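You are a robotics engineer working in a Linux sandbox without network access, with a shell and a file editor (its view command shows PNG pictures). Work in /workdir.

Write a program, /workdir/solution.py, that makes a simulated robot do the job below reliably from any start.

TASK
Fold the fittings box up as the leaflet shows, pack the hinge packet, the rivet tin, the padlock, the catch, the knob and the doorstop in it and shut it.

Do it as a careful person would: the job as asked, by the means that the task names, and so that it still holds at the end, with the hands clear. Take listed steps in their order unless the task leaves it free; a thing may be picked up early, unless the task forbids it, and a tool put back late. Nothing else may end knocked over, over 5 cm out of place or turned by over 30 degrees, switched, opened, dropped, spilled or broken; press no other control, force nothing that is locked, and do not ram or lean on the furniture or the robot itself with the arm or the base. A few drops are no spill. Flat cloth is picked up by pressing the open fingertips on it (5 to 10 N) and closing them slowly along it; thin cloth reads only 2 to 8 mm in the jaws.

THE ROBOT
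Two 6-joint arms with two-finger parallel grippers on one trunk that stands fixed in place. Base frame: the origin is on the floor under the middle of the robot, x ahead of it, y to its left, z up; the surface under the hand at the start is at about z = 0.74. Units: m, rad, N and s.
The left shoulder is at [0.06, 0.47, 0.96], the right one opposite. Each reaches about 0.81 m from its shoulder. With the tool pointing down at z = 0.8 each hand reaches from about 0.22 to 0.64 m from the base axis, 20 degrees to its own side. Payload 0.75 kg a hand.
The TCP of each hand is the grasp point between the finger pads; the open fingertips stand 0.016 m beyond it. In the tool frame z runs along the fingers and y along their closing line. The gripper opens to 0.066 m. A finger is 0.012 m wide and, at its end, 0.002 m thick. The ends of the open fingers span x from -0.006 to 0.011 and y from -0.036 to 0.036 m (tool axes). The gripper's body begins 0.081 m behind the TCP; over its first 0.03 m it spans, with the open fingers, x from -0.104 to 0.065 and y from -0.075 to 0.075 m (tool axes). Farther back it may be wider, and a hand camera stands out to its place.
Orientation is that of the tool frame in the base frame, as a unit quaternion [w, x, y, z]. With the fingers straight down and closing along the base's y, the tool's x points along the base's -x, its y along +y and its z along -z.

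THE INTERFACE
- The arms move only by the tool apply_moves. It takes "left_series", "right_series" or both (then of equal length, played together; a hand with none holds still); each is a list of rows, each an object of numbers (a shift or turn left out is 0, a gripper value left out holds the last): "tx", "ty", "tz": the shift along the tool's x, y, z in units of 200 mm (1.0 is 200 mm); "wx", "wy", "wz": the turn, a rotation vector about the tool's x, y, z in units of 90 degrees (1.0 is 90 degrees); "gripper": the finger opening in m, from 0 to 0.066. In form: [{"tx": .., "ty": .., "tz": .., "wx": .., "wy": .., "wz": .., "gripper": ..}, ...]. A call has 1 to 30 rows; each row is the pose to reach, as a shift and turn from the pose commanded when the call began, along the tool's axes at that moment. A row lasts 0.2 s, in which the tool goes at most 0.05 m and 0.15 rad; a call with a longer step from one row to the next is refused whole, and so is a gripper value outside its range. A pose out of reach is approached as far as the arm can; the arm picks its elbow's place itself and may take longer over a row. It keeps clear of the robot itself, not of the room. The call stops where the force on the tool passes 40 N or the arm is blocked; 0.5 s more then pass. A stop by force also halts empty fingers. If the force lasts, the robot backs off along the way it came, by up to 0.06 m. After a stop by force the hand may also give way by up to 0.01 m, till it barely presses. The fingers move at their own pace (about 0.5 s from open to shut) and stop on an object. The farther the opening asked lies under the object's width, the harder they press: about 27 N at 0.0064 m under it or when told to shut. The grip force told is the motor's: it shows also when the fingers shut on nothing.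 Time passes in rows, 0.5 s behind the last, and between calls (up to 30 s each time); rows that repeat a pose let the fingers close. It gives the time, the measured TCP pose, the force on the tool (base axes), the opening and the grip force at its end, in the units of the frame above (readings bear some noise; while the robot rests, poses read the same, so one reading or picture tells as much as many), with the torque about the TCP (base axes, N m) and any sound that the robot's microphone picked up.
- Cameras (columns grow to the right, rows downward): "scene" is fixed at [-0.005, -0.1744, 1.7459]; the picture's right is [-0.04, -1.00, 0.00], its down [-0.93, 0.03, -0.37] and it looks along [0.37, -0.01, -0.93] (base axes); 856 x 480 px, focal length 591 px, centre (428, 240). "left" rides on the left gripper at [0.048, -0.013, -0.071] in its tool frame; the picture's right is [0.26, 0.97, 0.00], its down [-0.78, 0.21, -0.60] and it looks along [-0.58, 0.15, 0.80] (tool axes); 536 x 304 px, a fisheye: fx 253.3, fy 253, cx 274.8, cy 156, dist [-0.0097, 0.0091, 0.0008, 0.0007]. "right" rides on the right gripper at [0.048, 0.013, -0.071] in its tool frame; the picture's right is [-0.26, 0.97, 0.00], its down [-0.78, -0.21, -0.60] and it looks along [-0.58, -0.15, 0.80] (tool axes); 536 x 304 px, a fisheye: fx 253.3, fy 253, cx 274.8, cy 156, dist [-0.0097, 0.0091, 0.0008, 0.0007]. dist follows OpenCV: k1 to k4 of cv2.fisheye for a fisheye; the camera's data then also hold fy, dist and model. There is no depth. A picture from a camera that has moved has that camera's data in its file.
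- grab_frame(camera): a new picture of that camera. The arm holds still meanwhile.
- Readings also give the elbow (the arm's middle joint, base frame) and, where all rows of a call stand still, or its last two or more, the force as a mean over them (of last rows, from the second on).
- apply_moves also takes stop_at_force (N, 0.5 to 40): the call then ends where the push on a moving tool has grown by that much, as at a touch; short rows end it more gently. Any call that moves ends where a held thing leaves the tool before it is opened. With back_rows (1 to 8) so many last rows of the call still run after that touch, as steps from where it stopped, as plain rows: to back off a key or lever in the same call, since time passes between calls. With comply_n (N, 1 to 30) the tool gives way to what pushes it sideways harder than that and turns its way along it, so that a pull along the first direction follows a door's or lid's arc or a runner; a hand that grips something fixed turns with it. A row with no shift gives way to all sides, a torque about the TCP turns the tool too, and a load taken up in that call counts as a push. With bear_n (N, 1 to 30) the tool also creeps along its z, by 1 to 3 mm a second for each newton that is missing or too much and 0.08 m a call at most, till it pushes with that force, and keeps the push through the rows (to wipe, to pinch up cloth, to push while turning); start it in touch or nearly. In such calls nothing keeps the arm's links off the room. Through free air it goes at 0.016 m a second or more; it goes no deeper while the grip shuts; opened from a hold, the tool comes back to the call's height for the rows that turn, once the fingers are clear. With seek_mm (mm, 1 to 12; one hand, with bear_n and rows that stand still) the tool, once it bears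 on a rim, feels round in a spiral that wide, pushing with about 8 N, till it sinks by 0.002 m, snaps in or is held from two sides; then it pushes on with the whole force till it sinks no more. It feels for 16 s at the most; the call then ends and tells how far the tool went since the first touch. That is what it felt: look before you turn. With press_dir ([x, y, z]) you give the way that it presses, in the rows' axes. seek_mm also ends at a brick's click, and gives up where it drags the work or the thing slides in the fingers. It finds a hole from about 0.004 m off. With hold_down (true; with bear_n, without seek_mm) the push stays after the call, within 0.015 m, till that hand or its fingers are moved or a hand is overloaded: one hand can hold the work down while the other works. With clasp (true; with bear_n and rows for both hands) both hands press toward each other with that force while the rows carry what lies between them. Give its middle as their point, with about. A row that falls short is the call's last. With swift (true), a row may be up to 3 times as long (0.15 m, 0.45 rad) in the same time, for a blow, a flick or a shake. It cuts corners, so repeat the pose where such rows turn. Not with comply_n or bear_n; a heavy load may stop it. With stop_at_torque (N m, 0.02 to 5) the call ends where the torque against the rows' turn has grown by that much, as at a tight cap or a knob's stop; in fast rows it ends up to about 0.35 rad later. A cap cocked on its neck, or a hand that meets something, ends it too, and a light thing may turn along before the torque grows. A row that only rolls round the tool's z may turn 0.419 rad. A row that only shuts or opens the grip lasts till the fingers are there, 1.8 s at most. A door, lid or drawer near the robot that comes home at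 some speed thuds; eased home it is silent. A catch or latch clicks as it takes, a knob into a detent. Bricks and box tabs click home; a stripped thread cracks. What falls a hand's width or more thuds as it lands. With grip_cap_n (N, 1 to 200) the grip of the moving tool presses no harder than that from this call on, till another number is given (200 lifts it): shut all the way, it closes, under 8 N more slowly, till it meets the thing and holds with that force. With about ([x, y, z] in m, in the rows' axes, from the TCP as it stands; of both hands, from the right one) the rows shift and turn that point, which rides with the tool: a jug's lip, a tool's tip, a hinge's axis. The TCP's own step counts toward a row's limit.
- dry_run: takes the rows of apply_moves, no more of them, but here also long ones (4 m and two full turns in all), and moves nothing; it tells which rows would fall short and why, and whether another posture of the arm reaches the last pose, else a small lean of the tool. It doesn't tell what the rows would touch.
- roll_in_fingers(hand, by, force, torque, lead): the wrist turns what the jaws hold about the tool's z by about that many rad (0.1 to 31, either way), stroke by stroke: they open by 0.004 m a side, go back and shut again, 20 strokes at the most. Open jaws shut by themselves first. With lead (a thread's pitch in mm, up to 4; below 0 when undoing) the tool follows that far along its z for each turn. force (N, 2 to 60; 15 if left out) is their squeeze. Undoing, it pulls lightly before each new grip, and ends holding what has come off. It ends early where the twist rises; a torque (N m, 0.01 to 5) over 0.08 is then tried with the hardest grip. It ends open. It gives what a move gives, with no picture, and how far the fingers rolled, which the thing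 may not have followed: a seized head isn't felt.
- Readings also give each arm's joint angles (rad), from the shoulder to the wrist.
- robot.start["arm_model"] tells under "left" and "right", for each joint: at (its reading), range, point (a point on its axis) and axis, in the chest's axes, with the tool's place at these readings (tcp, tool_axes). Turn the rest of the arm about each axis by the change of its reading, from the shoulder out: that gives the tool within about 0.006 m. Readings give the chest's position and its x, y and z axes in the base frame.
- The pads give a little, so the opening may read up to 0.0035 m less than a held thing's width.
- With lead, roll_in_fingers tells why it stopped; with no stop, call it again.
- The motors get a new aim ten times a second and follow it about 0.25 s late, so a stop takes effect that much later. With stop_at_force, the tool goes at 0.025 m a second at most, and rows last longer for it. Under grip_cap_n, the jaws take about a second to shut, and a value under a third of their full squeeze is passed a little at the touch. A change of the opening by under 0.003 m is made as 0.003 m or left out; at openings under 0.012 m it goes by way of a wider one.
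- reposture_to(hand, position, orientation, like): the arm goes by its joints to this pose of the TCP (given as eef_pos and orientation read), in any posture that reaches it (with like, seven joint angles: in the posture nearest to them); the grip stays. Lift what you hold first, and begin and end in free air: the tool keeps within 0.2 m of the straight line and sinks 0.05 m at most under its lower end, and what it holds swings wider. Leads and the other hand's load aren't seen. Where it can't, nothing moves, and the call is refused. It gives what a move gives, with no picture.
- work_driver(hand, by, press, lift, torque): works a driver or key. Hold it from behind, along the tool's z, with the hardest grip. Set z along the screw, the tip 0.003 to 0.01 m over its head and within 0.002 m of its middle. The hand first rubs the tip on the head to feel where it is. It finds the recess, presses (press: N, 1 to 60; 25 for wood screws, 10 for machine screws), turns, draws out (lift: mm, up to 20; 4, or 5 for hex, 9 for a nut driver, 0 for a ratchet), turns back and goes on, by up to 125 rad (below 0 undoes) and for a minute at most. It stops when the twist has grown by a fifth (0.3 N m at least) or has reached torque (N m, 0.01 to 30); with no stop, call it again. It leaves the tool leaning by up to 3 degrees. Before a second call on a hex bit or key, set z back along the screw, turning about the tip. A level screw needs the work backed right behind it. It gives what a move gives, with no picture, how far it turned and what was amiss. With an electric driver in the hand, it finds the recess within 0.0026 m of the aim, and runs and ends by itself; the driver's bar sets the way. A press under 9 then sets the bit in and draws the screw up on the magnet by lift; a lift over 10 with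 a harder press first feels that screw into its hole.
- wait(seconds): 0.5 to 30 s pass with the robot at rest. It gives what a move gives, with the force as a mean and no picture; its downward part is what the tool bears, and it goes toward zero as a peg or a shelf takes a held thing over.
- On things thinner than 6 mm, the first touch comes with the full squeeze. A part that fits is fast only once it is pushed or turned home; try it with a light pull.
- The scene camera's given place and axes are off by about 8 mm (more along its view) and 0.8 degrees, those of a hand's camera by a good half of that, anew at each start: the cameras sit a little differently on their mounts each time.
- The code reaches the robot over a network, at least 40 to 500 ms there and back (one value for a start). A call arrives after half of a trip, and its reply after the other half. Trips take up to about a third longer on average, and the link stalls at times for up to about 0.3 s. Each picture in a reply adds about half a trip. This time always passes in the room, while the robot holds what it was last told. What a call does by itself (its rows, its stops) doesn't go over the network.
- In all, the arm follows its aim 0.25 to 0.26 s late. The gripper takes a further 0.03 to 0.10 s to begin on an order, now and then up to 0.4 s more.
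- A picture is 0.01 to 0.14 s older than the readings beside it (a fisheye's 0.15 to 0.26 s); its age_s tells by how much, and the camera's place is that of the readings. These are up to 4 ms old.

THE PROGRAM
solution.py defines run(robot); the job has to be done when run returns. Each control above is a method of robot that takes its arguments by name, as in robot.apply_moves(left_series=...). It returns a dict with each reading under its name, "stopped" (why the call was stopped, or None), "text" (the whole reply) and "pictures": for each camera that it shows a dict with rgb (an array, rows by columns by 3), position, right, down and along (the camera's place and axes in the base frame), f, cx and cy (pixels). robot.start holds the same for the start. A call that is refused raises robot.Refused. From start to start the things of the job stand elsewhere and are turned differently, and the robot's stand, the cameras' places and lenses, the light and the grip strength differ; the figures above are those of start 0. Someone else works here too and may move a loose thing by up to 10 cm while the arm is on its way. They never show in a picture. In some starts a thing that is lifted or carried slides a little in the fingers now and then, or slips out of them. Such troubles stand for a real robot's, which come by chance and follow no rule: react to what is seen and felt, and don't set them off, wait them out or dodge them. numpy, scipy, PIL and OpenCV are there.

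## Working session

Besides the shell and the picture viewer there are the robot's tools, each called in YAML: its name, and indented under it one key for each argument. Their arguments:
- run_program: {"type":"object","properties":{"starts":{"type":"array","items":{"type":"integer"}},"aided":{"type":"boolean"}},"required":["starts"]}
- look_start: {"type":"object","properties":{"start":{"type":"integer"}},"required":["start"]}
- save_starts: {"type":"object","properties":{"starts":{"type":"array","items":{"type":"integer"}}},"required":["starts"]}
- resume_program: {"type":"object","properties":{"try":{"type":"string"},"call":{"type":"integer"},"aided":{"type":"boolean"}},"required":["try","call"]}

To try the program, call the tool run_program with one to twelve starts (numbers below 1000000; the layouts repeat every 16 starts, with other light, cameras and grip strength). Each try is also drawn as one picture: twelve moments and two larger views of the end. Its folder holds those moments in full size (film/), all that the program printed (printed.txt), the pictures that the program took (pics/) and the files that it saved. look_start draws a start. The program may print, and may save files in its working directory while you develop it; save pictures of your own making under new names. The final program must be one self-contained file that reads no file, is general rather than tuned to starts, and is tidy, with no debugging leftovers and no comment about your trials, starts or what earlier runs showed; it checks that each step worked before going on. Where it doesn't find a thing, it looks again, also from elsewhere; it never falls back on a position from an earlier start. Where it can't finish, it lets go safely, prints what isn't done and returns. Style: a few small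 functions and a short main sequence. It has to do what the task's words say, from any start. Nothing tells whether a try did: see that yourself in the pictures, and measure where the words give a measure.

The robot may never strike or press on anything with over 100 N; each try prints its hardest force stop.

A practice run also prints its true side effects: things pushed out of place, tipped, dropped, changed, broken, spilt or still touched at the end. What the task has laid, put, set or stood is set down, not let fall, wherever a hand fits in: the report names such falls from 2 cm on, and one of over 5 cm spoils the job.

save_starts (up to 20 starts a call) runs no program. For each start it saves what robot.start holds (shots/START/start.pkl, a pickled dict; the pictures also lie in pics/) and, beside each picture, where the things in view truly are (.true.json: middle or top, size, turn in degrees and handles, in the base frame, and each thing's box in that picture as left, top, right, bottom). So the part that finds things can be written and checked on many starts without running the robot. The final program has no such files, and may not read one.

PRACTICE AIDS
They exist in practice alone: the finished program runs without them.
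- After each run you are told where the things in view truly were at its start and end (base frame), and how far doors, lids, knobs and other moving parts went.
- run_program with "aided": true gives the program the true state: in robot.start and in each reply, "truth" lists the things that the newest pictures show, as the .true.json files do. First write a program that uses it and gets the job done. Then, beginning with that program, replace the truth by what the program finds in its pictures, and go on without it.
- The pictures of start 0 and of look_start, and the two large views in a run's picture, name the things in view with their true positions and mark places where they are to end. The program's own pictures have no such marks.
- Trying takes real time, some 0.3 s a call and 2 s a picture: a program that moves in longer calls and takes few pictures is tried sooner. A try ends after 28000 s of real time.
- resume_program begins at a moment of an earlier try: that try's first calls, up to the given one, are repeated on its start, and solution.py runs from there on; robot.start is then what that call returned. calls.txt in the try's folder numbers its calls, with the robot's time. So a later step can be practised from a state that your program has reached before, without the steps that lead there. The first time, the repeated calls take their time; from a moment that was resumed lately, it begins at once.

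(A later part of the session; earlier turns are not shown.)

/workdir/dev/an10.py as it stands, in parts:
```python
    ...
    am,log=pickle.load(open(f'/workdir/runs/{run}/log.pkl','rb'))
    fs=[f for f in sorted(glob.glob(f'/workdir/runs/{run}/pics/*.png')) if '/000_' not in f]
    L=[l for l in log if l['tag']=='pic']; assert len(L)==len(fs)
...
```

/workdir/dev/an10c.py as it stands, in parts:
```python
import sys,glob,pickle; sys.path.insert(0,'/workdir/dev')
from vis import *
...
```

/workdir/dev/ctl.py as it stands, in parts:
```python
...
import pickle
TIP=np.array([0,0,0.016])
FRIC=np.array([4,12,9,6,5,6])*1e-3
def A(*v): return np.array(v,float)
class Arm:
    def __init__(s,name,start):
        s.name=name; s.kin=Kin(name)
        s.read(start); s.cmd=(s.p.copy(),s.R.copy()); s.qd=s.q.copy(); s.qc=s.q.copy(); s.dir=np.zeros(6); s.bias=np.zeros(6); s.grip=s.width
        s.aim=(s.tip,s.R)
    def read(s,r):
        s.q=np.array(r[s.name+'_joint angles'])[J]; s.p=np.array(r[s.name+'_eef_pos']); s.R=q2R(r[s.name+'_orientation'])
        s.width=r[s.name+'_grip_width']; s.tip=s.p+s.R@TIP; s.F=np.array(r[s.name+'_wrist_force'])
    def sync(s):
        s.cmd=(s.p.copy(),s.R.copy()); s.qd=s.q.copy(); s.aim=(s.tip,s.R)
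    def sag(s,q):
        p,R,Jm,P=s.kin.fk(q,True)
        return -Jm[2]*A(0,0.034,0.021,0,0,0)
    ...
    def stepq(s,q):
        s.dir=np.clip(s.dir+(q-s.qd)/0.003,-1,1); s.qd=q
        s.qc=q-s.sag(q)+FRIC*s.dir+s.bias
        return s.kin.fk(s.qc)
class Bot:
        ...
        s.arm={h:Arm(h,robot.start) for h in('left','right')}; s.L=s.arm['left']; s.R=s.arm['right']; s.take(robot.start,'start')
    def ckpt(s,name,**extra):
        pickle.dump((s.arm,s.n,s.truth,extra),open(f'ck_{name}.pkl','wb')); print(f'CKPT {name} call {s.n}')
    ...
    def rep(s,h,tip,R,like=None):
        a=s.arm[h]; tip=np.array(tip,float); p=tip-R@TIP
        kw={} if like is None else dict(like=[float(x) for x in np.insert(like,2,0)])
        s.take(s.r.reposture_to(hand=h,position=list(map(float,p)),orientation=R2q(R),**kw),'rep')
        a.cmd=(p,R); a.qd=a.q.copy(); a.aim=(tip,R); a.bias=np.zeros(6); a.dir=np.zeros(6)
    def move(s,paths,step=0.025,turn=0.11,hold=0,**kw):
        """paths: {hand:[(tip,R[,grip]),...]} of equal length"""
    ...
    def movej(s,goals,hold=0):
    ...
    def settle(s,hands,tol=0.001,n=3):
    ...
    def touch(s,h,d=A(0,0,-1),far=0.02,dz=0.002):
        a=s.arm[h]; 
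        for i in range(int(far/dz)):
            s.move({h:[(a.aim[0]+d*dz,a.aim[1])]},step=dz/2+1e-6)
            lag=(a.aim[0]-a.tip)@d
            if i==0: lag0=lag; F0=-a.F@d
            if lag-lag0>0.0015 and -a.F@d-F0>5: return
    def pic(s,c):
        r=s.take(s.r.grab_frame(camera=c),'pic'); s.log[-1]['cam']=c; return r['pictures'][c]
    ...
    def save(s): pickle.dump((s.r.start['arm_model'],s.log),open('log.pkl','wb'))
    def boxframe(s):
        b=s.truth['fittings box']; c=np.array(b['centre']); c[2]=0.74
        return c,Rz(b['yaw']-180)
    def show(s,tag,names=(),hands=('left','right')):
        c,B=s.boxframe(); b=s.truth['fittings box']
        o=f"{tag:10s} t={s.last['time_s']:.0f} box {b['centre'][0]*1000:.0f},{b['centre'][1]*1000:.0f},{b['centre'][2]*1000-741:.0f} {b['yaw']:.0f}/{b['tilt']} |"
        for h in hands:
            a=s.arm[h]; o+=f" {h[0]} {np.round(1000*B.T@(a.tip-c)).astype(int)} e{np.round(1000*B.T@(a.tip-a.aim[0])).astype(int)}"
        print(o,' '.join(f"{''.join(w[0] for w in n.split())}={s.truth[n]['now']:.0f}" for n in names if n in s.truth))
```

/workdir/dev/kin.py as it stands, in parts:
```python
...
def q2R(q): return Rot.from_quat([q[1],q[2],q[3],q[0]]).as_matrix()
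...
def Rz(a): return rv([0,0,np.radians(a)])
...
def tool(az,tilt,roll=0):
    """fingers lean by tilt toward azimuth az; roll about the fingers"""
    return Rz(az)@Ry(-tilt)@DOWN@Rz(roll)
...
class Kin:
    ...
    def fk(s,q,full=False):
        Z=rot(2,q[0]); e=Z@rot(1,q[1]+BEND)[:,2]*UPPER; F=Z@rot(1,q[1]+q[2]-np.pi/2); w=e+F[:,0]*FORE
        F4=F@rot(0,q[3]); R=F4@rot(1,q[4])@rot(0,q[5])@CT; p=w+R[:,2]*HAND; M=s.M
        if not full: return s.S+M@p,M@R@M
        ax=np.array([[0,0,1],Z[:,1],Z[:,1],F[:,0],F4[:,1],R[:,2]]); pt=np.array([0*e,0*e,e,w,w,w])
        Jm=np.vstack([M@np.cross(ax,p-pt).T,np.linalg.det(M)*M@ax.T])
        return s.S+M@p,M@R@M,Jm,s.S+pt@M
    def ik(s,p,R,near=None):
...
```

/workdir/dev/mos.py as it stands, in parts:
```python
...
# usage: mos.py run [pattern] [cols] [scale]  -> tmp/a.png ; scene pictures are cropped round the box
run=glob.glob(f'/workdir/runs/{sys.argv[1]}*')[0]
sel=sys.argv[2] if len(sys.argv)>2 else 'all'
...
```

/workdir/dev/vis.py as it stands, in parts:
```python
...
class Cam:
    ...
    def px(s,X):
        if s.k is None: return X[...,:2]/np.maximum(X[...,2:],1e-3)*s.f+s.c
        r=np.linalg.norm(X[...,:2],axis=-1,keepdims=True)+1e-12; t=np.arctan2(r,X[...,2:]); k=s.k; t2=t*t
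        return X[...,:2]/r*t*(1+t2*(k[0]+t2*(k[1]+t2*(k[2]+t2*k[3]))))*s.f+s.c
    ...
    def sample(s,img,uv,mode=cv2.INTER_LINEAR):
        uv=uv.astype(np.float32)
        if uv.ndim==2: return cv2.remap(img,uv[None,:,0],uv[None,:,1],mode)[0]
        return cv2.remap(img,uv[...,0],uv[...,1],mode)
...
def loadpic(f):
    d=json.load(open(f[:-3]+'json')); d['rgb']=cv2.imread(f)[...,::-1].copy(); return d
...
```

View /workdir/tmp/a.png

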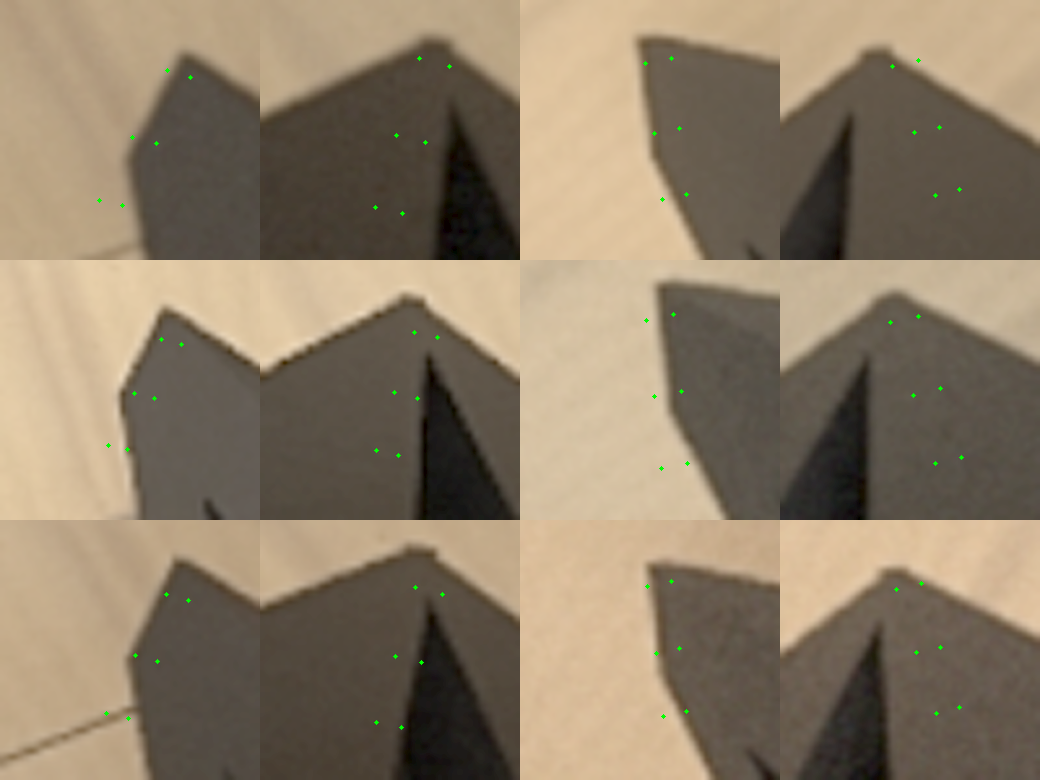

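```bash
cd /workdir && python3 - <<'EOF'
s=open('dev/ctl.py').read()
s=s.replace("TIP=np.array([0,0,0.016])","TIP=np.array([0.003,0,0.016])")
s=s.replace("s.name=name; s.kin=Kin(name)\n","s.name=name; s.kin=Kin(name); s.off=np.zeros(6)\n")
s=s.replace("""        s.q=np.array(r[s.name+'_joint angles'])[J]; s.p=np.array(r[s.name+'_eef_pos']); s.R=q2R(r[s.name+'_orientation'])
""","""        s.qr=np.array(r[s.name+'_joint angles'])[J]; s.pr=np.array(r[s.name+'_eef_pos']); s.Rr=q2R(r[s.name+'_orientation'])
        s.q=s.qr+s.off; s.p,s.R=s.kin.fk(s.q); s.p=s.p+s.pr-s.kin.fk(s.qr)[0]
""")
s=s.replace("s.cmd=(s.p.copy(),s.R.copy()); s.qd=s.q.copy(); s.aim","s.cmd=(s.pr.copy(),s.Rr.copy()); s.qd=s.q.copy(); s.aim")
s=s.replace("s.qc=q-s.sag(q)+FRIC*s.dir+s.bias","s.qc=q-s.off-s.sag(q)+FRIC*s.dir+s.bias")
s=s.replace("""        a=s.arm[h]; tip=np.array(tip,float); p=tip-R@TIP
""","""        a=s.arm[h]; tip=np.array(tip,float); R0=R; q,e=a.kin.ik(tip-R@TIP,R); p,R=a.kin.fk(q-a.off)
        if like is None: like=q-a.off
""")
s=s.replace("a.cmd=(p,R); a.qd=a.q.copy(); a.aim=(tip,R);","a.cmd=(p,R); a.qd=a.q.copy(); a.aim=(tip,R0);")
s=s.replace("    def ckpt(","""    def loadcal(s):
        CAL=pickle.load(open('/workdir/dev/cal.pkl','rb')); key=np.round(s.r.start['left_eef_pos'],4).tolist()
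        import glob,os
        n=int(os.getcwd().split('start')[-1]) if 'start' in os.getcwd() else None
        for run in glob.glob('/workdir/runs/010_*'):
            if np.allclose(pickle.load(open(run+'/log.pkl','rb'))[1][0]['left']['p'],key,atol=3e-4): n=int(run.split('start')[-1])
        print('calibration of start',n)
        for h,a in s.arm.items():
            c=CAL[n,h]; a.off=c['off']; a.pc=c['pc']; a.Rc=c['Rc']; a.read(s.last); a.qd=a.q.copy(); a.aim=(a.tip,a.R)
    def ckpt(""")
open('dev/ctl.py','w').write(s)
EOF
cat > solution.py <<'EOF'
import sys; sys.path.insert(0,'/workdir/dev')
from ctl import *
def run(robot):
    b=Bot(robot); b.loadcal()
    park={'left':(A(0.33,0.42,0.98),tool(-20,5)),'right':(A(0.33,-0.42,0.98),tool(20,5))}
    for h in park: b.rep(h,*park[h])
    b.movej({'right':(A(0.42,0.02,0.86),tool(75,88,0),0.066)})
    b.movej({'left':(A(0.40,0.06,0.96),tool(-60,8,0),0.066)})
    for roll in(0,-30,-60,-90,-135,-170,30,60,90,135,170):
        b.movej({'right':(A(0.42,0.02,0.86),tool(75,88,roll),0.066)},hold=2); b.pic('left')
    b.move({'right':[b.R.aim+(0,)]},hold=3)
    for roll in(90,0):
        b.movej({'right':(A(0.42,0.02,0.86),tool(75,88,roll),0)},hold=2); b.pic('left'); b.pic('scene')
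    b.save()
EOF
python3 - <<'EOF'
import sys; sys.path.insert(0,'/workdir/dev')
from ctl import *
for h,t,R in(('right',A(0.42,0.02,0.86),tool(75,88,0)),('right',A(0.42,0.02,0.86),tool(75,88,170)),('left',A(0.40,0.06,0.96),tool(-60,8,0))):
    print(Kin(h).ik(t-R@TIP,R))
EOF
```

```text
(array([ 0.74727377,  0.80071729,  1.78770212,  2.49235459,  1.07687582, -2.81814888]), 0)
(array([0.74594416, 0.81749587, 1.78124634, 2.49424694, 1.08552261, 0.14247364]), 0)
(array([ 0.86948438,  0.54232447,  1.06836764,  0.02499733,  1.39349969, -0.180429  ]), 0)
```

```bash
cd /workdir && cat > solution.py <<'EOF'
import sys; sys.path.insert(0,'/workdir/dev')
from ctl import *
def run(robot):
    b=Bot(robot); b.loadcal()
    park={'left':(A(0.33,0.42,0.98),tool(-20,5)),'right':(A(0.33,-0.42,0.98),tool(20,5))}
    for h in park: b.rep(h,*park[h])
    T=A(0.40,0.0,0.83)
    b.movej({'right':(T,tool(100,60,0),0.066)})
    b.movej({'left':(A(0.40,0.06,0.91),tool(-80,20,0),0.066)})
    for roll in(0,-30,-60,-90,-125,30,60,90,135,170):
        b.movej({'right':(T,tool(100,60,roll),0.066)},hold=2); b.pic('left')
    b.move({'right':[b.R.aim+(0,)]},hold=3)
    for roll in(90,0):
        b.movej({'right':(T,tool(100,60,roll),0)},hold=2); b.pic('left'); b.pic('scene')
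    b.save()
EOF
python3 - <<'EOF'
import sys; sys.path.insert(0,'/workdir/dev')
from ctl import *
T=A(0.40,0.0,0.83)
for h,t,R in[('right',T,tool(100,60,r)) for r in(0,-125,170)]+[('left',A(0.40,0.06,0.91),tool(-80,20,0))]:
    print(Kin(h).ik(t-R@TIP,R))
EOF
```

```text
(array([ 0.65775723,  0.74165183,  1.55988265,  1.43628373,  0.8849086 , -2.12157521]), 0)
(array([0.65572676, 0.74277597, 1.57594879, 1.44903711, 0.88419996, 1.95766248]), 0)
(array([0.65162496, 0.7509697 , 1.56338857, 1.44302186, 0.88773304, 0.82830814]), 0)
(array([ 0.80403093,  0.45560506,  1.41736425,  0.23074641,  0.98775662, -0.69240423]), 0)
```

```bash
cd /workdir && sed -i 's/for roll in(0,-30,-60,-90,-125,30,60,90,135,170):/for roll in(-40,0,30,60,90,120,150,180,210,240,270):/; s/for roll in(90,0):/for roll in(270,180):/' solution.py && cat solution.py | head -12
```

```text
import sys; sys.path.insert(0,'/workdir/dev')
from ctl import *
def run(robot):
    b=Bot(robot); b.loadcal()
    park={'left':(A(0.33,0.42,0.98),tool(-20,5)),'right':(A(0.33,-0.42,0.98),tool(20,5))}
    for h in park: b.rep(h,*park[h])
    T=A(0.40,0.0,0.83)
    b.movej({'right':(T,tool(100,60,0),0.066)})
    b.movej({'left':(A(0.40,0.06,0.91),tool(-80,20,0),0.066)})
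    for roll in(-40,0,30,60,90,120,150,180,210,240,270):
        b.movej({'right':(T,tool(100,60,roll),0.066)},hold=2); b.pic('left')
    b.move({'right':[b.R.aim+(0,)]},hold=3)
```

run_program:
  starts: [3]
  aided: true

```text
start 3: the program ran to its end; ended at 46 s after 33 calls; force stops 0; side effects: none; picture: runs/011_start3/film.png
truly, at the start (base frame, m): fittings box middle [0.431, 0.046, 0.741], turned 175.0 degrees; hinge packet middle [0.342, -0.304, 0.75], turned -164.0 degrees; fittings box inside top [0.431, 0.045, 0.743], turned 175.0 degrees; rivet tin middle [0.45, -0.361, 0.75], turned 37.0 degrees; padlock middle [0.686, -0.288, 0.748], turned 63.0 degrees; catch middle [0.304, 0.286, 0.748], turned -53.0 degrees; knob middle [0.542, 0.375, 0.752], turned 35.0 degrees; doorstop middle [0.468, 0.294, 0.751], turned -63.0 degrees; fittings box right front ear middle [0.318, 0.157, 0.741], turned to -0.0 degrees (shut 90.0, open 0.0); fittings box inner wall middle [0.445, 0.203, 0.741], turned to -0.0 degrees (shut 90.0, open 0.0); fittings box wall top middle [0.442, 0.174, 0.741], turned to -0.0 degrees (shut 90.0, open 0.0); fittings box front wall middle [0.44, 0.146, 0.741], turned to -0.0 degrees (shut 90.0, open 0.0); fittings box right lid wing middle [0.302, -0.14, 0.741], turned to 0.0 degrees (shut 90.0, open 0.0); fittings box lid middle [0.413, -0.147, 0.741], turned to 0.0 degrees (shut 90.0, open 0.0); fittings box right back ear middle [0.3, -0.041, 0.741], turned to 0.0 degrees (shut 90.0, open 0.0); fittings box right side middle [0.309, 0.058, 0.741], turned to 0.0 degrees (shut 90.0, open 0.0)
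truly, at the end (base frame, m): fittings box middle [0.431, 0.046, 0.741], turned 175.0 degrees; hinge packet middle [0.342, -0.304, 0.75], turned -164.0 degrees; fittings box inside top [0.431, 0.045, 0.743], turned 175.0 degrees; rivet tin middle [0.45, -0.361, 0.75], turned 37.0 degrees; padlock middle [0.686, -0.288, 0.748], turned 63.0 degrees; catch middle [0.304, 0.286, 0.748], turned -53.0 degrees; knob middle [0.542, 0.375, 0.752], turned 35.0 degrees; doorstop middle [0.468, 0.294, 0.751], turned -63.0 degrees; fittings box back wall middle [0.422, -0.053, 0.741], turned to -0.0 degrees (shut 90.0, open 0.0); fittings box right back ear middle [0.3, -0.041, 0.741], turned to 0.0 degrees (shut 90.0, open 0.0); fittings box right side middle [0.309, 0.058, 0.741], turned to 0.0 degrees (shut 90.0, open 0.0); fittings box lid middle [0.413, -0.147, 0.741], turned to 0.0 degrees (shut 90.0, open 0.0); fittings box left back ear middle [0.543, -0.064, 0.741], turned to 0.0 degrees (shut 90.0, open 0.0); fittings box left side middle [0.552, 0.035, 0.741], turned to 0.0 degrees (shut 90.0, open 0.0); fittings box right lid wing middle [0.302, -0.14, 0.741], turned to 0.0 degrees (shut 90.0, open 0.0); fittings box front wall middle [0.44, 0.146, 0.741], turned to -0.0 degrees (shut 90.0, open 0.0)
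truly, parts that move: fittings box right front ear turns from 90 (shut) to 0 (open) degrees: -0 at the start, -0 to -0 on the way, -0 at the end; fittings box inner wall turns from 90 (shut) to 0 (open) degrees: -0 at the start, -0 to -0 on the way, -0 at the end; fittings box wall top turns from 90 (shut) to 0 (open) degrees: -0 at the start, -0 to -0 on the way, -0 at the end; fittings box front wall turns from 90 (shut) to 0 (open) degrees: -0 at the start, -0 to -0 on the way, -0 at the end; fittings box right lid wing turns from 90 (shut) to 0 (open) degrees: 0 at the start, 0 to 0 on the way, 0 at the end; fittings box lid turns from 90 (shut) to 0 (open) degrees: 0 at the start, 0 to 0 on the way, 0 at the end; fittings box right back ear turns from 90 (shut) to 0 (open) degrees: 0 at the start, 0 to 0 on the way, 0 at the end; fittings box right side turns from 90 (shut) to 0 (open) degrees: 0 at the start, 0 to 0 on the way, 0 at the end
calibration of start 3
```

```bash
cd /workdir && python3 dev/mos.py 011 left 4 0.8
```

```text
(no output)
```

View /workdir/tmp/a.png

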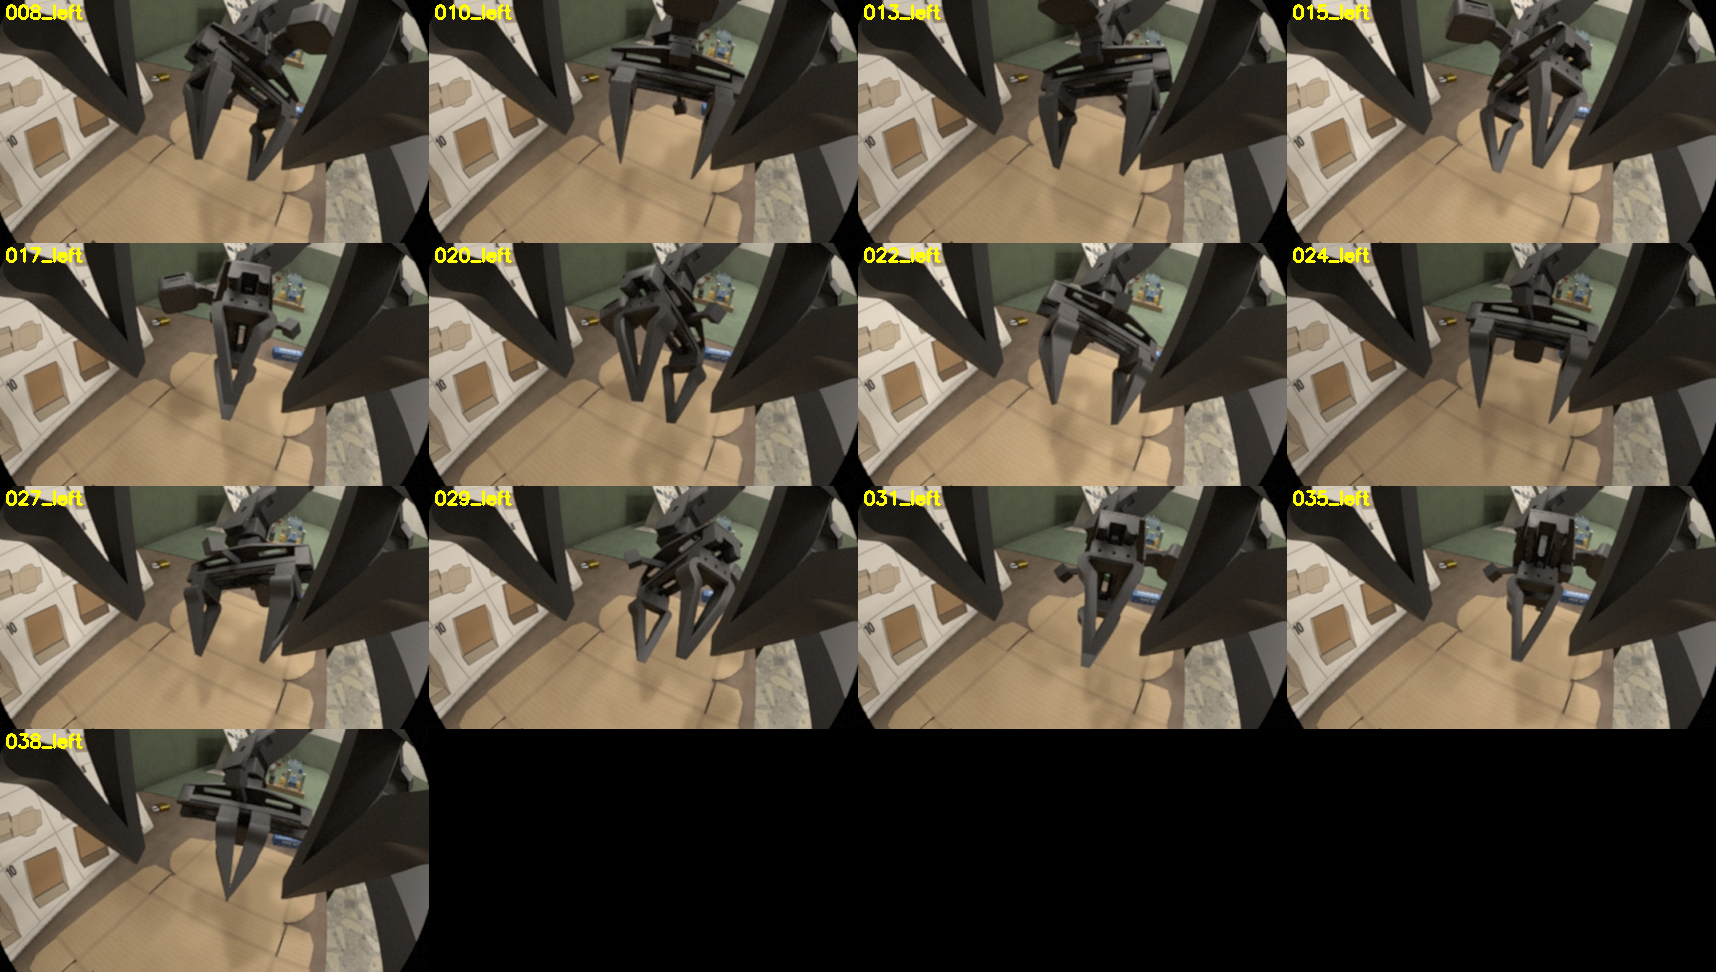

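```bash
cd /workdir && cat > dev/rect.py <<'EOF'
import sys,glob,pickle; sys.path.insert(0,'/workdir/dev')
from vis import *
CAL=pickle.load(open('/workdir/dev/cal.pkl','rb'))
run='/workdir/runs/011_start3'; am,log=pickle.load(open(run+'/log.pkl','rb'))
fs=[f for f in sorted(glob.glob(run+'/pics/*.png')) if '/000_' not in f]; L=[l for l in log if l['tag']=='pic']
def view(i,plane,val):
    l=L[i]; cam=Cam(loadpic(fs[i])); c=CAL[3,'left']; p=l['left']['p']+l['left']['R']@c['pc']; R=l['left']['R']@c['Rc']
    a,z=np.meshgrid(np.arange(-110,90,0.4),np.arange(-150,30,0.4))
    X=np.stack([a,a*0+val,z] if plane=='x' else [a*0+val,a,z],-1)/1000
    W=X@l['right']['R'].T+l['right']['p']; im=cam.sample(cam.rgb,cam.px((W-p)@R),cv2.INTER_CUBIC)[...,::-1]
    im=(255*(im/255.)**0.6).astype(np.uint8).copy(); ov=im.copy()
    for g in range(-100,90,20): cv2.line(ov,(int((g+110)/0.4),0),(int((g+110)/0.4),450),(0,255,255),1); cv2.putText(im,str(g),(int((g+110)/0.4)-10,445),0,0.35,(255,0,0))
    for g in range(-140,30,20): cv2.line(ov,(0,int((g+150)/0.4)),(500,int((g+150)/0.4)),(0,255,255),1); cv2.putText(im,str(g),(0,int((g+150)/0.4)),0,0.35,(255,0,0))
    im=cv2.addWeighted(im,0.8,ov,0.2,0); e=l['right']['R'].T@(p-l['right']['p']); cv2.putText(im,f'{plane} {val} eye {np.round(e*1000)}',(40,15),0,0.5,(0,0,255)); return im
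T=[view(4,'x',33),view(11,'x',0),view(4,'x',0),view(7,'y',10),view(13,'y',10),view(1,'y',-10)]
cv2.imwrite('tmp/a.png',np.vstack([np.hstack(T[:3]),np.hstack(T[3:])]))
EOF
python3 dev/rect.py
```

```text
(no output)
```

View /workdir/tmp/a.png

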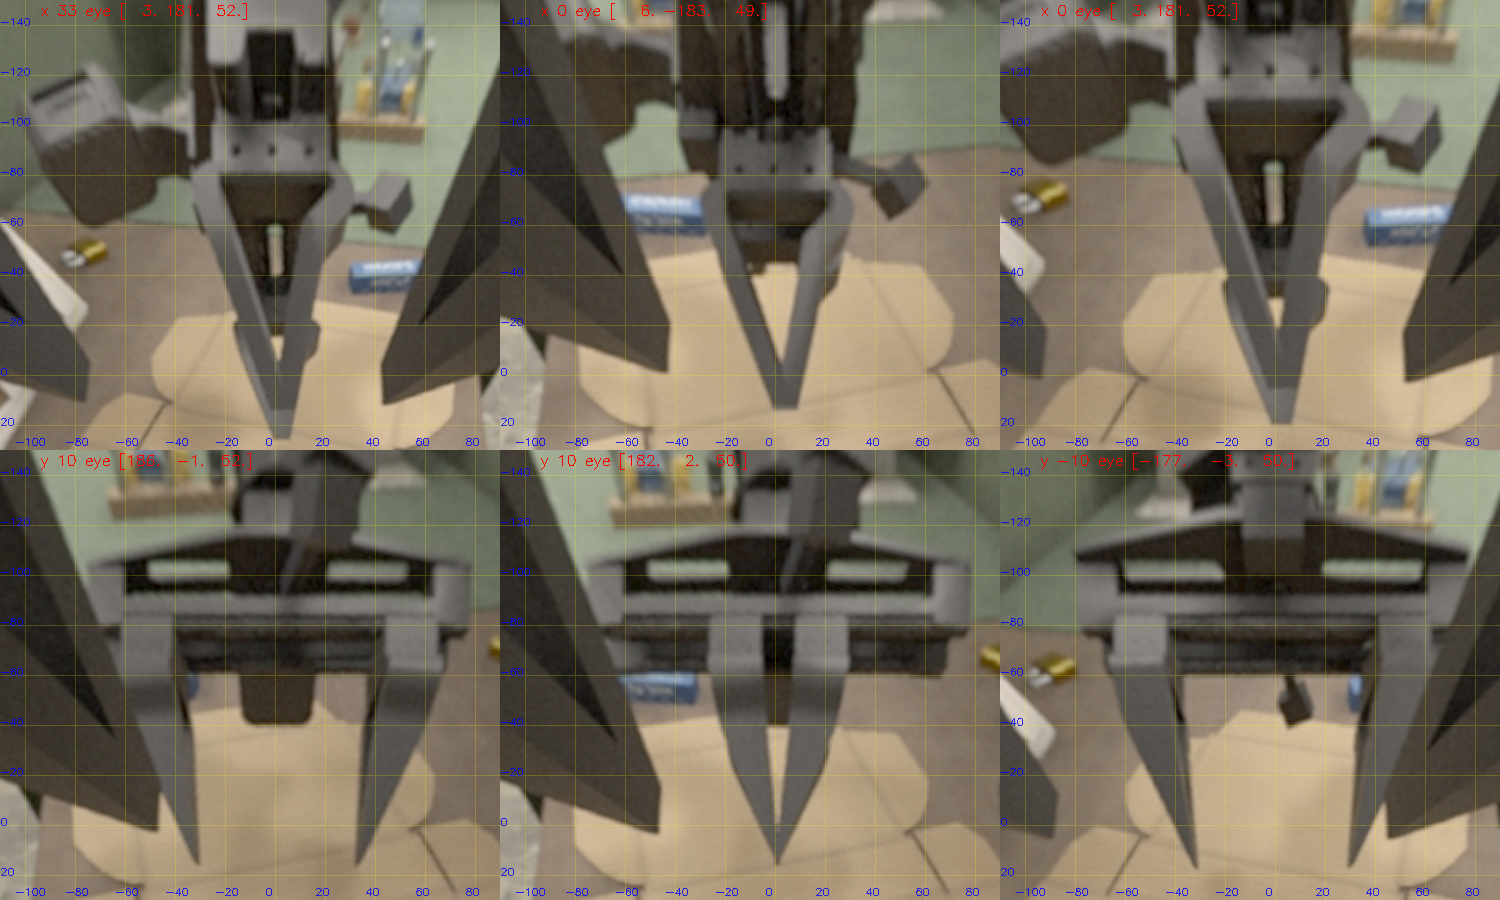

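```bash
cd /workdir && cat > dev/stiff.py <<'EOF'
import sys,glob,pickle; sys.path.insert(0,'/workdir/dev')
from kin import *
for run in('010_start3','010_start12','010_start25'):
    am,log=pickle.load(open(f'/workdir/runs/{run}/log.pkl','rb'))
    for h in('left','right'):
        k=Kin(h); E=[];T=[];Z=[];Dr=[]
        for l in log[4:]:
            if l['tag']!='move': continue
            d=l[h]
            if np.linalg.norm(d['p'][1])>0.3: continue
            p,R,Jm,P=k.fk(d['q'],True); E.append(d['qc']-d['q']); T.append(-Jm.T@np.r_[d['F'],d['M']]); Z.append(Jm[2]); Dr.append(d['dir'])
        E,T,Z,Dr=map(np.array,(E,T,Z,Dr)); o=''
        for j in range(6):
            X=np.c_[E[:,j],Z[:,j]] if j in(1,2) else E[:,j:j+1]; c=np.linalg.lstsq(X,T[:,j],rcond=None)[0]
            o+=f' | {np.round(c,1)} r{np.std(X@c-T[:,j]):.2f}/{np.std(T[:,j]):.2f}'
        print(run[4:],h,len(E),o)
EOF
python3 dev/stiff.py
```

```text
start3 left 34  | [88.4] r0.36/0.37 | [89.3 -2.4] r1.47/1.88 | [234.4  -2.7] r1.84/2.49 | [3.3] r0.11/0.11 | [36.1] r1.69/1.67 | [-4.3] r0.06/0.07
start3 right 36  | [114.8] r0.40/0.37 | [91.7 -2.4] r1.32/1.86 | [292.6  -3.8] r1.56/2.49 | [4.] r0.09/0.10 | [75.7] r1.79/1.81 | [-2.8] r0.04/0.05
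start12 left 40  | [38.1] r0.41/0.45 | [88.  -2.7] r1.23/1.62 | [194.9  -1.8] r1.91/2.26 | [4.4] r0.12/0.13 | [51.2] r1.56/1.54 | [-0.2] r0.07/0.07
start12 right 34  | [2.8] r0.46/0.46 | [66.1 -1.4] r1.43/1.69 | [336.9  -5.5] r1.75/2.81 | [7.6] r0.12/0.13 | [112.] r1.89/1.87 | [-2.9] r0.06/0.06
start25 left 38  | [-5.] r0.52/0.52 | [34.2 -0.8] r1.79/1.89 | [63.3  0.2] r2.43/2.84 | [-0.] r0.10/0.10 | [-19.8] r1.75/1.81 | [0.] r0.05/0.05
start25 right 38  | [94.] r0.48/0.49 | [97.1 -2.8] r1.48/1.91 | [277.2  -4.8] r1.48/2.58 | [6.8] r0.13/0.13 | [-9.3] r1.59/1.61 | [-2.] r0.06/0.06
```

```bash
cd /workdir && python3 - <<'EOF'
import sys,glob,pickle; sys.path.insert(0,'/workdir/dev')
from kin import *
am,log=pickle.load(open(f'/workdir/runs/010_start25/log.pkl','rb'))
idx=[i for i,l in enumerate(log) if l.get('touch')]
for i in idx[1:3]:
    h=log[i]['cam']; k=Kin(h)
    for l in log[i-8:i]:
        d=l[h]; p,R,Jm,P=k.fk(d['q'],True)
        print(h[0],np.round(1000*(d['qd']-d['q']),1),np.round(1000*(d['p']-k.fk(d['qd'])[0]),1),d['F'],d['M'],np.round(d['dir'],1))
    print(np.round(Jm[:3],2))
EOF
```

```text
l [  4.9   3.  -11.4  -9.    6.2  13.8] [-0.4  3.2 -1.1] [-1.2  1.   4.7] [0.14, 0.18, -0.06] [-1.   1.   0.9  1.  -1.  -1. ]
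l [  4.9   2.5 -11.6 -10.8   6.1  15.4] [-0.4  3.2 -0.9] [-0.6  0.4  4.8] [0.23, 0.15, -0.13] [-1.   1.   0.9  1.  -1.  -1. ]
l [  4.9   1.9 -11.9 -11.6   4.1  16. ] [-1.1  3.7 -2.3] [-4.2  3.2  4.8] [0.15, 0.17, -0.09] [-1.   1.   0.8  1.  -1.  -1. ]
l [  4.9   2.4 -12.2 -11.4   5.   15.6] [-0.8  3.6 -1.2] [-2.2  2.8  3.7] [0.19, 0.16, -0.08] [-1.   1.   0.7  1.  -1.  -1. ]
l [  4.9   4.9 -12.6  -9.1   3.   13.1] [-0.8  3.5 -0.2] [-3.2  1.8  4.8] [0.23, 0.21, -0.1] [-1.   1.   0.5  1.  -1.  -1. ]
l [  4.9   4.4 -12.   -8.8   0.1  10.6] [-1.1  3.8 -0.8] [-8.5  8.7  6.8] [0.15, 0.01, -0.07] [-1.   1.   0.4  1.  -1.  -1. ]
l [ 4.9  5.9 -6.5 -6.5 -3.9 10.1] [-0.2  2.8  1.4] [-9.1  8.9  7.7] [0.11, 0.04, -0.06] [-1.   1.   0.3  1.  -1.  -1. ]
l [ 4.9  4.5  1.  -4.1 -7.8  7.5] [1.4 1.3 3.2] [-8.9  9.9 10.8] [0.21, 0.08, -0.02] [-1.   1.   0.1  1.  -1.  -1. ]
[[-0.41 -0.14 -0.27 -0.05 -0.16  0.  ]
 [-0.36  0.15  0.28 -0.06  0.1   0.  ]
 [ 0.   -0.55 -0.3   0.01 -0.08  0.  ]]
r [ -4.5  -0.5  -3.9 -11.5   3.9  16.6] [-2.1  0.8 -0.7] [2.6 0.4 5.7] [-0.17, 0.22, 0.19] [ 1.  1.  1.  1. -1. -1.]
r [ -2.5  -2.5  -4.1 -14.2   4.7  17.9] [-2.3  0.7 -1.1] [2.7 0.6 4.2] [-0.12, 0.28, 0.16] [ 1.   1.   0.9  1.  -1.  -1. ]
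r [ -2.5  -2.4  -4.4 -10.7   0.5  12.9] [-3.2  0.1 -2.1] [-1.6 -0.4  4.8] [-0.13, 0.27, 0.19] [ 1.   1.   0.9  1.  -1.  -1. ]
r [ -2.5  -1.2  -4.6 -10.    2.3   9.8] [-3.   0.1 -1.7] [0.5 0.5 4.6] [-0.11, 0.27, 0.18] [ 1.   1.   0.8  1.  -1.  -1. ]
r [-2.5  0.9 -7.  -5.1 -0.8  7.6] [-3.2 -0.1 -0.4] [ 0.6 -1.2  4.3] [-0.12, 0.29, 0.21] [ 1.   1.   0.7  1.  -1.  -1. ]
r [-2.5  1.1 -7.3 -0.1 -2.8  0.2] [-3.7 -0.4 -1.3] [-2.3 -2.2  5.5] [-0.13, 0.28, 0.15] [ 1.   1.   0.5  1.  -1.  -1. ]
r [-2.5  2.3 -5.7  4.1 -4.9 -1.4] [-3.9 -0.5 -0.3] [-5.1 -3.5  6.6] [-0.14, 0.33, 0.18] [ 1.   1.   0.4  1.  -1.  -1. ]
r [-2.5  4.5 -1.2  7.5 -8.8 -6.2] [-2.8  0.7  1.6] [-8.4 -6.4 11.9] [-0.16, 0.23, 0.13] [ 1.   1.   0.3  1.  -1.  -1. ]
[[-0.32 -0.16 -0.33 -0.01 -0.19 -0.  ]
 [ 0.36 -0.12 -0.26  0.06 -0.02 -0.  ]
 [ 0.   -0.48 -0.26  0.02 -0.05 -0.  ]]
```

```bash
cd /workdir && cat > dev/fric.py <<'EOF'
import sys,glob,pickle; sys.path.insert(0,'/workdir/dev')
from kin import *
def A(*v): return np.array(v,float)
def grav(k,q):
    p,R,Jm,P=k.fk(q,True)
    ax=Jm[3:].T; masses=[(0.8,(P[0]+P[2])/2,2),(0.7,(P[2]+P[3])/2,4),(0.9,P[3]+R[:,2]*0.09-R[:,0]*0.01,6)]
    tau=np.zeros(6)
    for m,c,n in masses:
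        for j in range(n): tau[j]+=ax[j]@np.cross(c-P[j],A(0,0,-9.81*m))
    return tau
for run in('010_start3','010_start12','010_start25'):
    am,log=pickle.load(open(f'/workdir/runs/{run}/log.pkl','rb'))
    for h in('left','right'):
        k=Kin(h); E=[];G=[];Dr=[];V=[]
        for l0,l in zip(log[4:],log[5:]):
            if l['tag']!='move': continue
            d=l[h]
            if d['p'][2]<0.765 or np.abs(d['qd']-l0[h]['qd']).max()<0.05: continue
            E.append(d['qc']-d['q']); G.append(grav(k,d['q'])); Dr.append(d['dir']); V.append(d['qd']-l0[h]['qd'])
        E,G,Dr,V=map(np.array,(E,G,Dr,V)); o=''
        for j in range(6):
            m=np.abs(V[:,j])>0.03
            X=np.c_[Dr[m,j],G[m,j]] if j in(1,2,3,4) else Dr[m,j:j+1]; c=np.linalg.lstsq(X,E[m,j],rcond=None)[0]
            o+=f' | {np.round(c*1000,1)} r{1000*np.std(X@c-E[m,j]):.1f}'
        print(run[4:],h,len(E),o)
        if run=='010_start25' and h=='left': print(np.round(np.c_[E*1000,V*10,G[:,1:3]],1))
EOF
python3 dev/fric.py
```

```text
start3 left 19  | [2.4] r2.0 | [14.8 -2.6] r3.8 | [ 8.1 -1.5] r6.8 | [  2.3 -31.6] r4.8 | [ 1.6 -9.5] r5.3 | [4.3] r4.9
start3 right 20  | [1.1] r2.0 | [15.8 -2.6] r2.8 | [ 8.4 -1.5] r4.7 | [  2.8 -14.1] r4.7 | [ 5.5 -8.3] r3.8 | [5.3] r5.5
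start12 left 19  | [4.] r6.0 | [14.9 -2.7] r3.5 | [ 7.4 -1.8] r4.9 | [  5.7 -21.2] r4.2 | [ 6.  -1.8] r3.7 | [24.6] r54.8
start12 right 20  | [0.5] r2.6 | [14.8 -2.7] r2.9 | [ 7.2 -1.8] r5.2 | [  1.6 -24.6] r2.7 | [ 2.5 -2.9] r3.7 | [2.2] r4.2
start25 left 19  | [5.5] r12.7 | [20. -2.] r14.3 | [21.2 -5.3] r32.3 | [12.1 25.9] r27.2 | [11.9 21.4] r29.2 | [35.2] r131.5
[[   1.8  -37.6    6.9   -3.    -8.4   10.8    1.1   -0.6    1.3   -0.6   -0.5   10.1    7.3    3.4]
 [   2.9   -8.1  -14.2   -3.    -0.2   -2.     0.4    1.6   -3.7   -0.     1.7  -13.     8.3    3.7]
 [  -3.2  -35.9    2.1    8.5   -1.2   -5.3   -0.6   -1.4    3.     2.    -1.5  -12.6    7.4    3.4]
 [   3.6   -6.4  -14.5    0.9   -1.3    6.6    0.1    1.8   -1.8   -0.7    0.    11.     8.2    3.5]
 [   0.3  -35.2    1.3    4.9   -5.4    1.2   -1.2   -1.     3.8   10.1   -3.2   -0.8    7.4    3.1]
 [   4.1  -36.2    2.7  -10.4   -2.    13.1    2.    -1.9    1.   -12.1   -2.5   18.3    6.8    3.4]
 [   1.2   -7.6  -13.6    0.6    0.9    2.5   -3.     2.3   -3.9    6.7    4.3  -16.1    8.     3.6]
 [   2.7  -33.6    1.9   -2.5   -3.7    7.3    0.    -2.     3.8    1.8   -3.9  -22.4    6.8    3.3]
 [  49.3   53.6 -144.9 -114.3  129.4  614.9    3.2    4.3   -8.9   -7.6    8.6   42.7    8.8    3.7]
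 [  -2.   -10.7    0.8    0.9   -5.1   -7.9   -1.7    0.1    0.1    0.2   -1.8  -21.3    9.2    3.9]
 [  -1.5  -39.1  -16.     2.5   -0.3   -0.8   -0.4   -0.1   -0.9    0.1    3.6   -3.9    9.     3.7]
 [  -3.   -40.8    4.2    6.    -8.     2.1    0.9   -1.3    2.6    0.8   -3.2    0.8    8.7    3.8]
 [   2.9  -39.4    1.7   -1.8   -4.6   12.2   -1.2   -1.5    4.9    1.2   -5.4    3.8    7.7    3.4]
 [   2.9   -7.9    3.3    1.9   -8.7   -1.6    0.     1.1    0.1    0.5   -1.2   -0.5    7.8    3.2]
 [  -0.1  -30.4  -21.3   -4.8    1.4    7.2    0.    -1.4   -0.1   -0.6    1.4    0.7    7.7    3.4]
 [  -0.1  -28.4   -7.3    0.2   -3.6    4.    -0.     0.    -0.     0.     0.   -10.5    7.6    3.4]
 [   0.9   -2.9   -7.7   -2.1    4.3    7.2    0.     1.1    0.1    0.5   -1.2   -0.5    7.8    3.1]
 [  -0.1  -30.4  -19.3   -1.8    1.4    4.     0.    -1.4   -0.1   -0.6    1.5    0.7    7.6    3.4]
 [  -8.   -22.3    3.2   -1.7    7.     1.5   -6.5   -9.1    5.3   -1.7    7.    12.3    3.     3.7]]
start25 right 20  | [0.6] r2.1 | [14.1 -2.7] r3.2 | [ 8.5 -1.7] r5.0 | [  2.6 -10.5] r4.2 | [ 4.2 -7.7] r4.8 | [3.3] r5.3
```

```bash
cd /workdir && cat >> dev/ctl.py <<'EOF'
    def P(s,u,v,z):
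        c,B=s.boxframe(); return c+B@A(u,v,z)/1000
    def O(s,az,tilt,roll=0): return s.boxframe()[1]@tool(az,tilt,roll)
    def fing(s,pt,R,w,side=None):
        """pose that puts one finger's tip (the lower one if side is None) at pt"""
        if side is None: side=-np.sign(R[2,1])
        return (pt-R[:,1]*side*(w/2+0.0005),R,w)
    def fpos(s,h,side=None):
        a=s.arm[h]; c,B=s.boxframe()
        if side is None: side=-np.sign(a.R[2,1])
        return np.round(1000*B.T@(a.tip+a.R[:,1]*side*(a.width/2+0.0005)-c),1)
    def shift(s,h,u,v,z,**kw):
        a=s.arm[h]; return s.move({h:[(a.aim[0]+s.boxframe()[1]@A(u,v,z)/1000,a.aim[1])]},**kw)
PARK={'left':(A(0.33,0.42,0.98),tool(-20,5)),'right':(A(0.33,-0.42,0.98),tool(20,5))}
EOF
cat > dev/zoom.py <<'EOF'
import sys,glob,pickle; sys.path.insert(0,'/workdir/dev')
from vis import *
# zoom.py run start slice cols half : crops round the lower finger tip, turned upright
run=glob.glob(f'/workdir/runs/{sys.argv[1]}*')[0]; CAL=pickle.load(open('/workdir/dev/cal.pkl','rb')); n=int(run.split('start')[-1].split('_')[0])
am,log=pickle.load(open(run+'/log.pkl','rb')); fs=[f for f in sorted(glob.glob(run+'/pics/*.png')) if '/000_' not in f]; L=[l for l in log if l['tag']=='pic']; fs=fs[-len(L):]
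Z=eval('list(zip(L,fs))['+sys.argv[2]+']'); cols=int(sys.argv[3]); half=float(sys.argv[4]) if len(sys.argv)>4 else 0.25; T=[]
for l,f in Z:
    h=l['cam']
    if h=='scene': continue
    d=l[h]; c=CAL[n,h]; cam=Cam(loadpic(f)); p=d['p']+d['R']@c['pc']; R=d['R']@c['Rc']
    t=d['p']+d['R']@A(0.003,-np.sign(d['R'][2,1])*d['w']/2,0.016); z=t-p; z/=np.linalg.norm(z); x=np.cross(z,[0,0,1]); x/=np.linalg.norm(x); y=np.cross(z,x)
    a,b=np.meshgrid(np.linspace(-half,half,260),np.linspace(-half,half,260)); im=cam.sample(cam.rgb,cam.px((z+a[...,None]*x+b[...,None]*y)@R),cv2.INTER_CUBIC)[...,::-1]
    im=(255*(im/255.)**0.7).astype(np.uint8).copy(); cv2.putText(im,f.split('/')[-1][:-4],(3,14),0,0.45,(0,255,255)); T.append(im)
while len(T)%cols: T.append(T[0]*0)
cv2.imwrite('/workdir/tmp/a.png',np.vstack([np.hstack(T[i:i+cols]) for i in range(0,len(T),cols)]))
EOF
cat > solution.py <<'EOF'
import sys; sys.path.insert(0,'/workdir/dev')
from ctl import *
def run(robot):
    b=Bot(robot); b.loadcal()
    for h in PARK: b.rep(h,*PARK[h])
    b.pic('scene')
    R=b.O(80,30,0); b.movej({'right':(b.P(-75,-10,50),R,0)}); b.move({'right':[(b.P(-75,-10,8),R)]}); b.settle(['right']); b.touch('right'); b.show('held')
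    def st(tag): print(f'{tag:8s}',b.fpos('left'),b.L.F,'ear',b.truth['right front ear']['now'],'side',b.truth['right side']['now'],'inner',b.truth['inner wall']['now'],b.truth['fittings box']['centre'],b.truth['fittings box']['yaw'])
    for lean in(58,40,22):
        R=b.O(-90,lean,-90); print('lean',lean,np.round(R[:,0],2))
        b.movej({'left':b.fing(b.P(-120,140,30),R,0.066)}); b.move({'left':[b.fing(b.P(-120,135,4),R,0.066)]},step=0.01); b.settle(['left']); st('hover')
        b.shift('left',0,0,-5,step=0.002); st('down'); b.pic('left')
        b.shift('left',0,-8,0,step=0.003); st('in'); b.pic('left')
        b.shift('left',0,-6,0,step=0.003); st('in'); b.pic('left')
        b.shift('left',0,0,5,step=0.006); st('up'); b.pic('left')
        b.shift('left',0,-6,0,step=0.003); st('in'); b.pic('left')
        b.shift('left',0,0,12,step=0.012); st('up'); b.pic('left')
        b.shift('left',0,40,10); st('out')
    b.save()
EOF
python3 - <<'EOF'
import sys; sys.path.insert(0,'/workdir/dev')
from ctl import *
for lean in(58,40,22):
  for r in(-90,90):
    R=Rz(-5)@tool(-90,lean,r); print(np.round(R[:,0],2),Kin('left').ik(A(0.32,0.19,0.76)-R@TIP,R))
EOF
```

```text
[-1.    0.09 -0.  ] (array([ 0.33797593,  0.63413919,  2.27339826,  1.66998553,  0.97125275, -1.2951846 ]), 0)
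[ 1.   -0.09 -0.  ] (array([0.34311155, 0.62925154, 2.29469768, 1.68622034, 0.97186704, 1.82649858]), 0)
[-1.    0.09 -0.  ] (array([ 0.47694611,  0.47075261,  2.25901195,  1.43232864,  0.64393173, -0.90616003]), 0)
[ 1.   -0.09 -0.  ] (array([0.48444196, 0.46260743, 2.28014019, 1.45595645, 0.6393594 , 2.21453799]), 0)
[-1.    0.09 -0.  ] (array([ 0.63693479,  0.40482674,  2.16401709,  0.75712967,  0.48371111, -0.11275136]), 0)
[ 1.   -0.09 -0.  ] (array([0.6464105 , 0.39507049, 2.18418344, 0.77192968, 0.47267215, 3.02117131]), 0)
```

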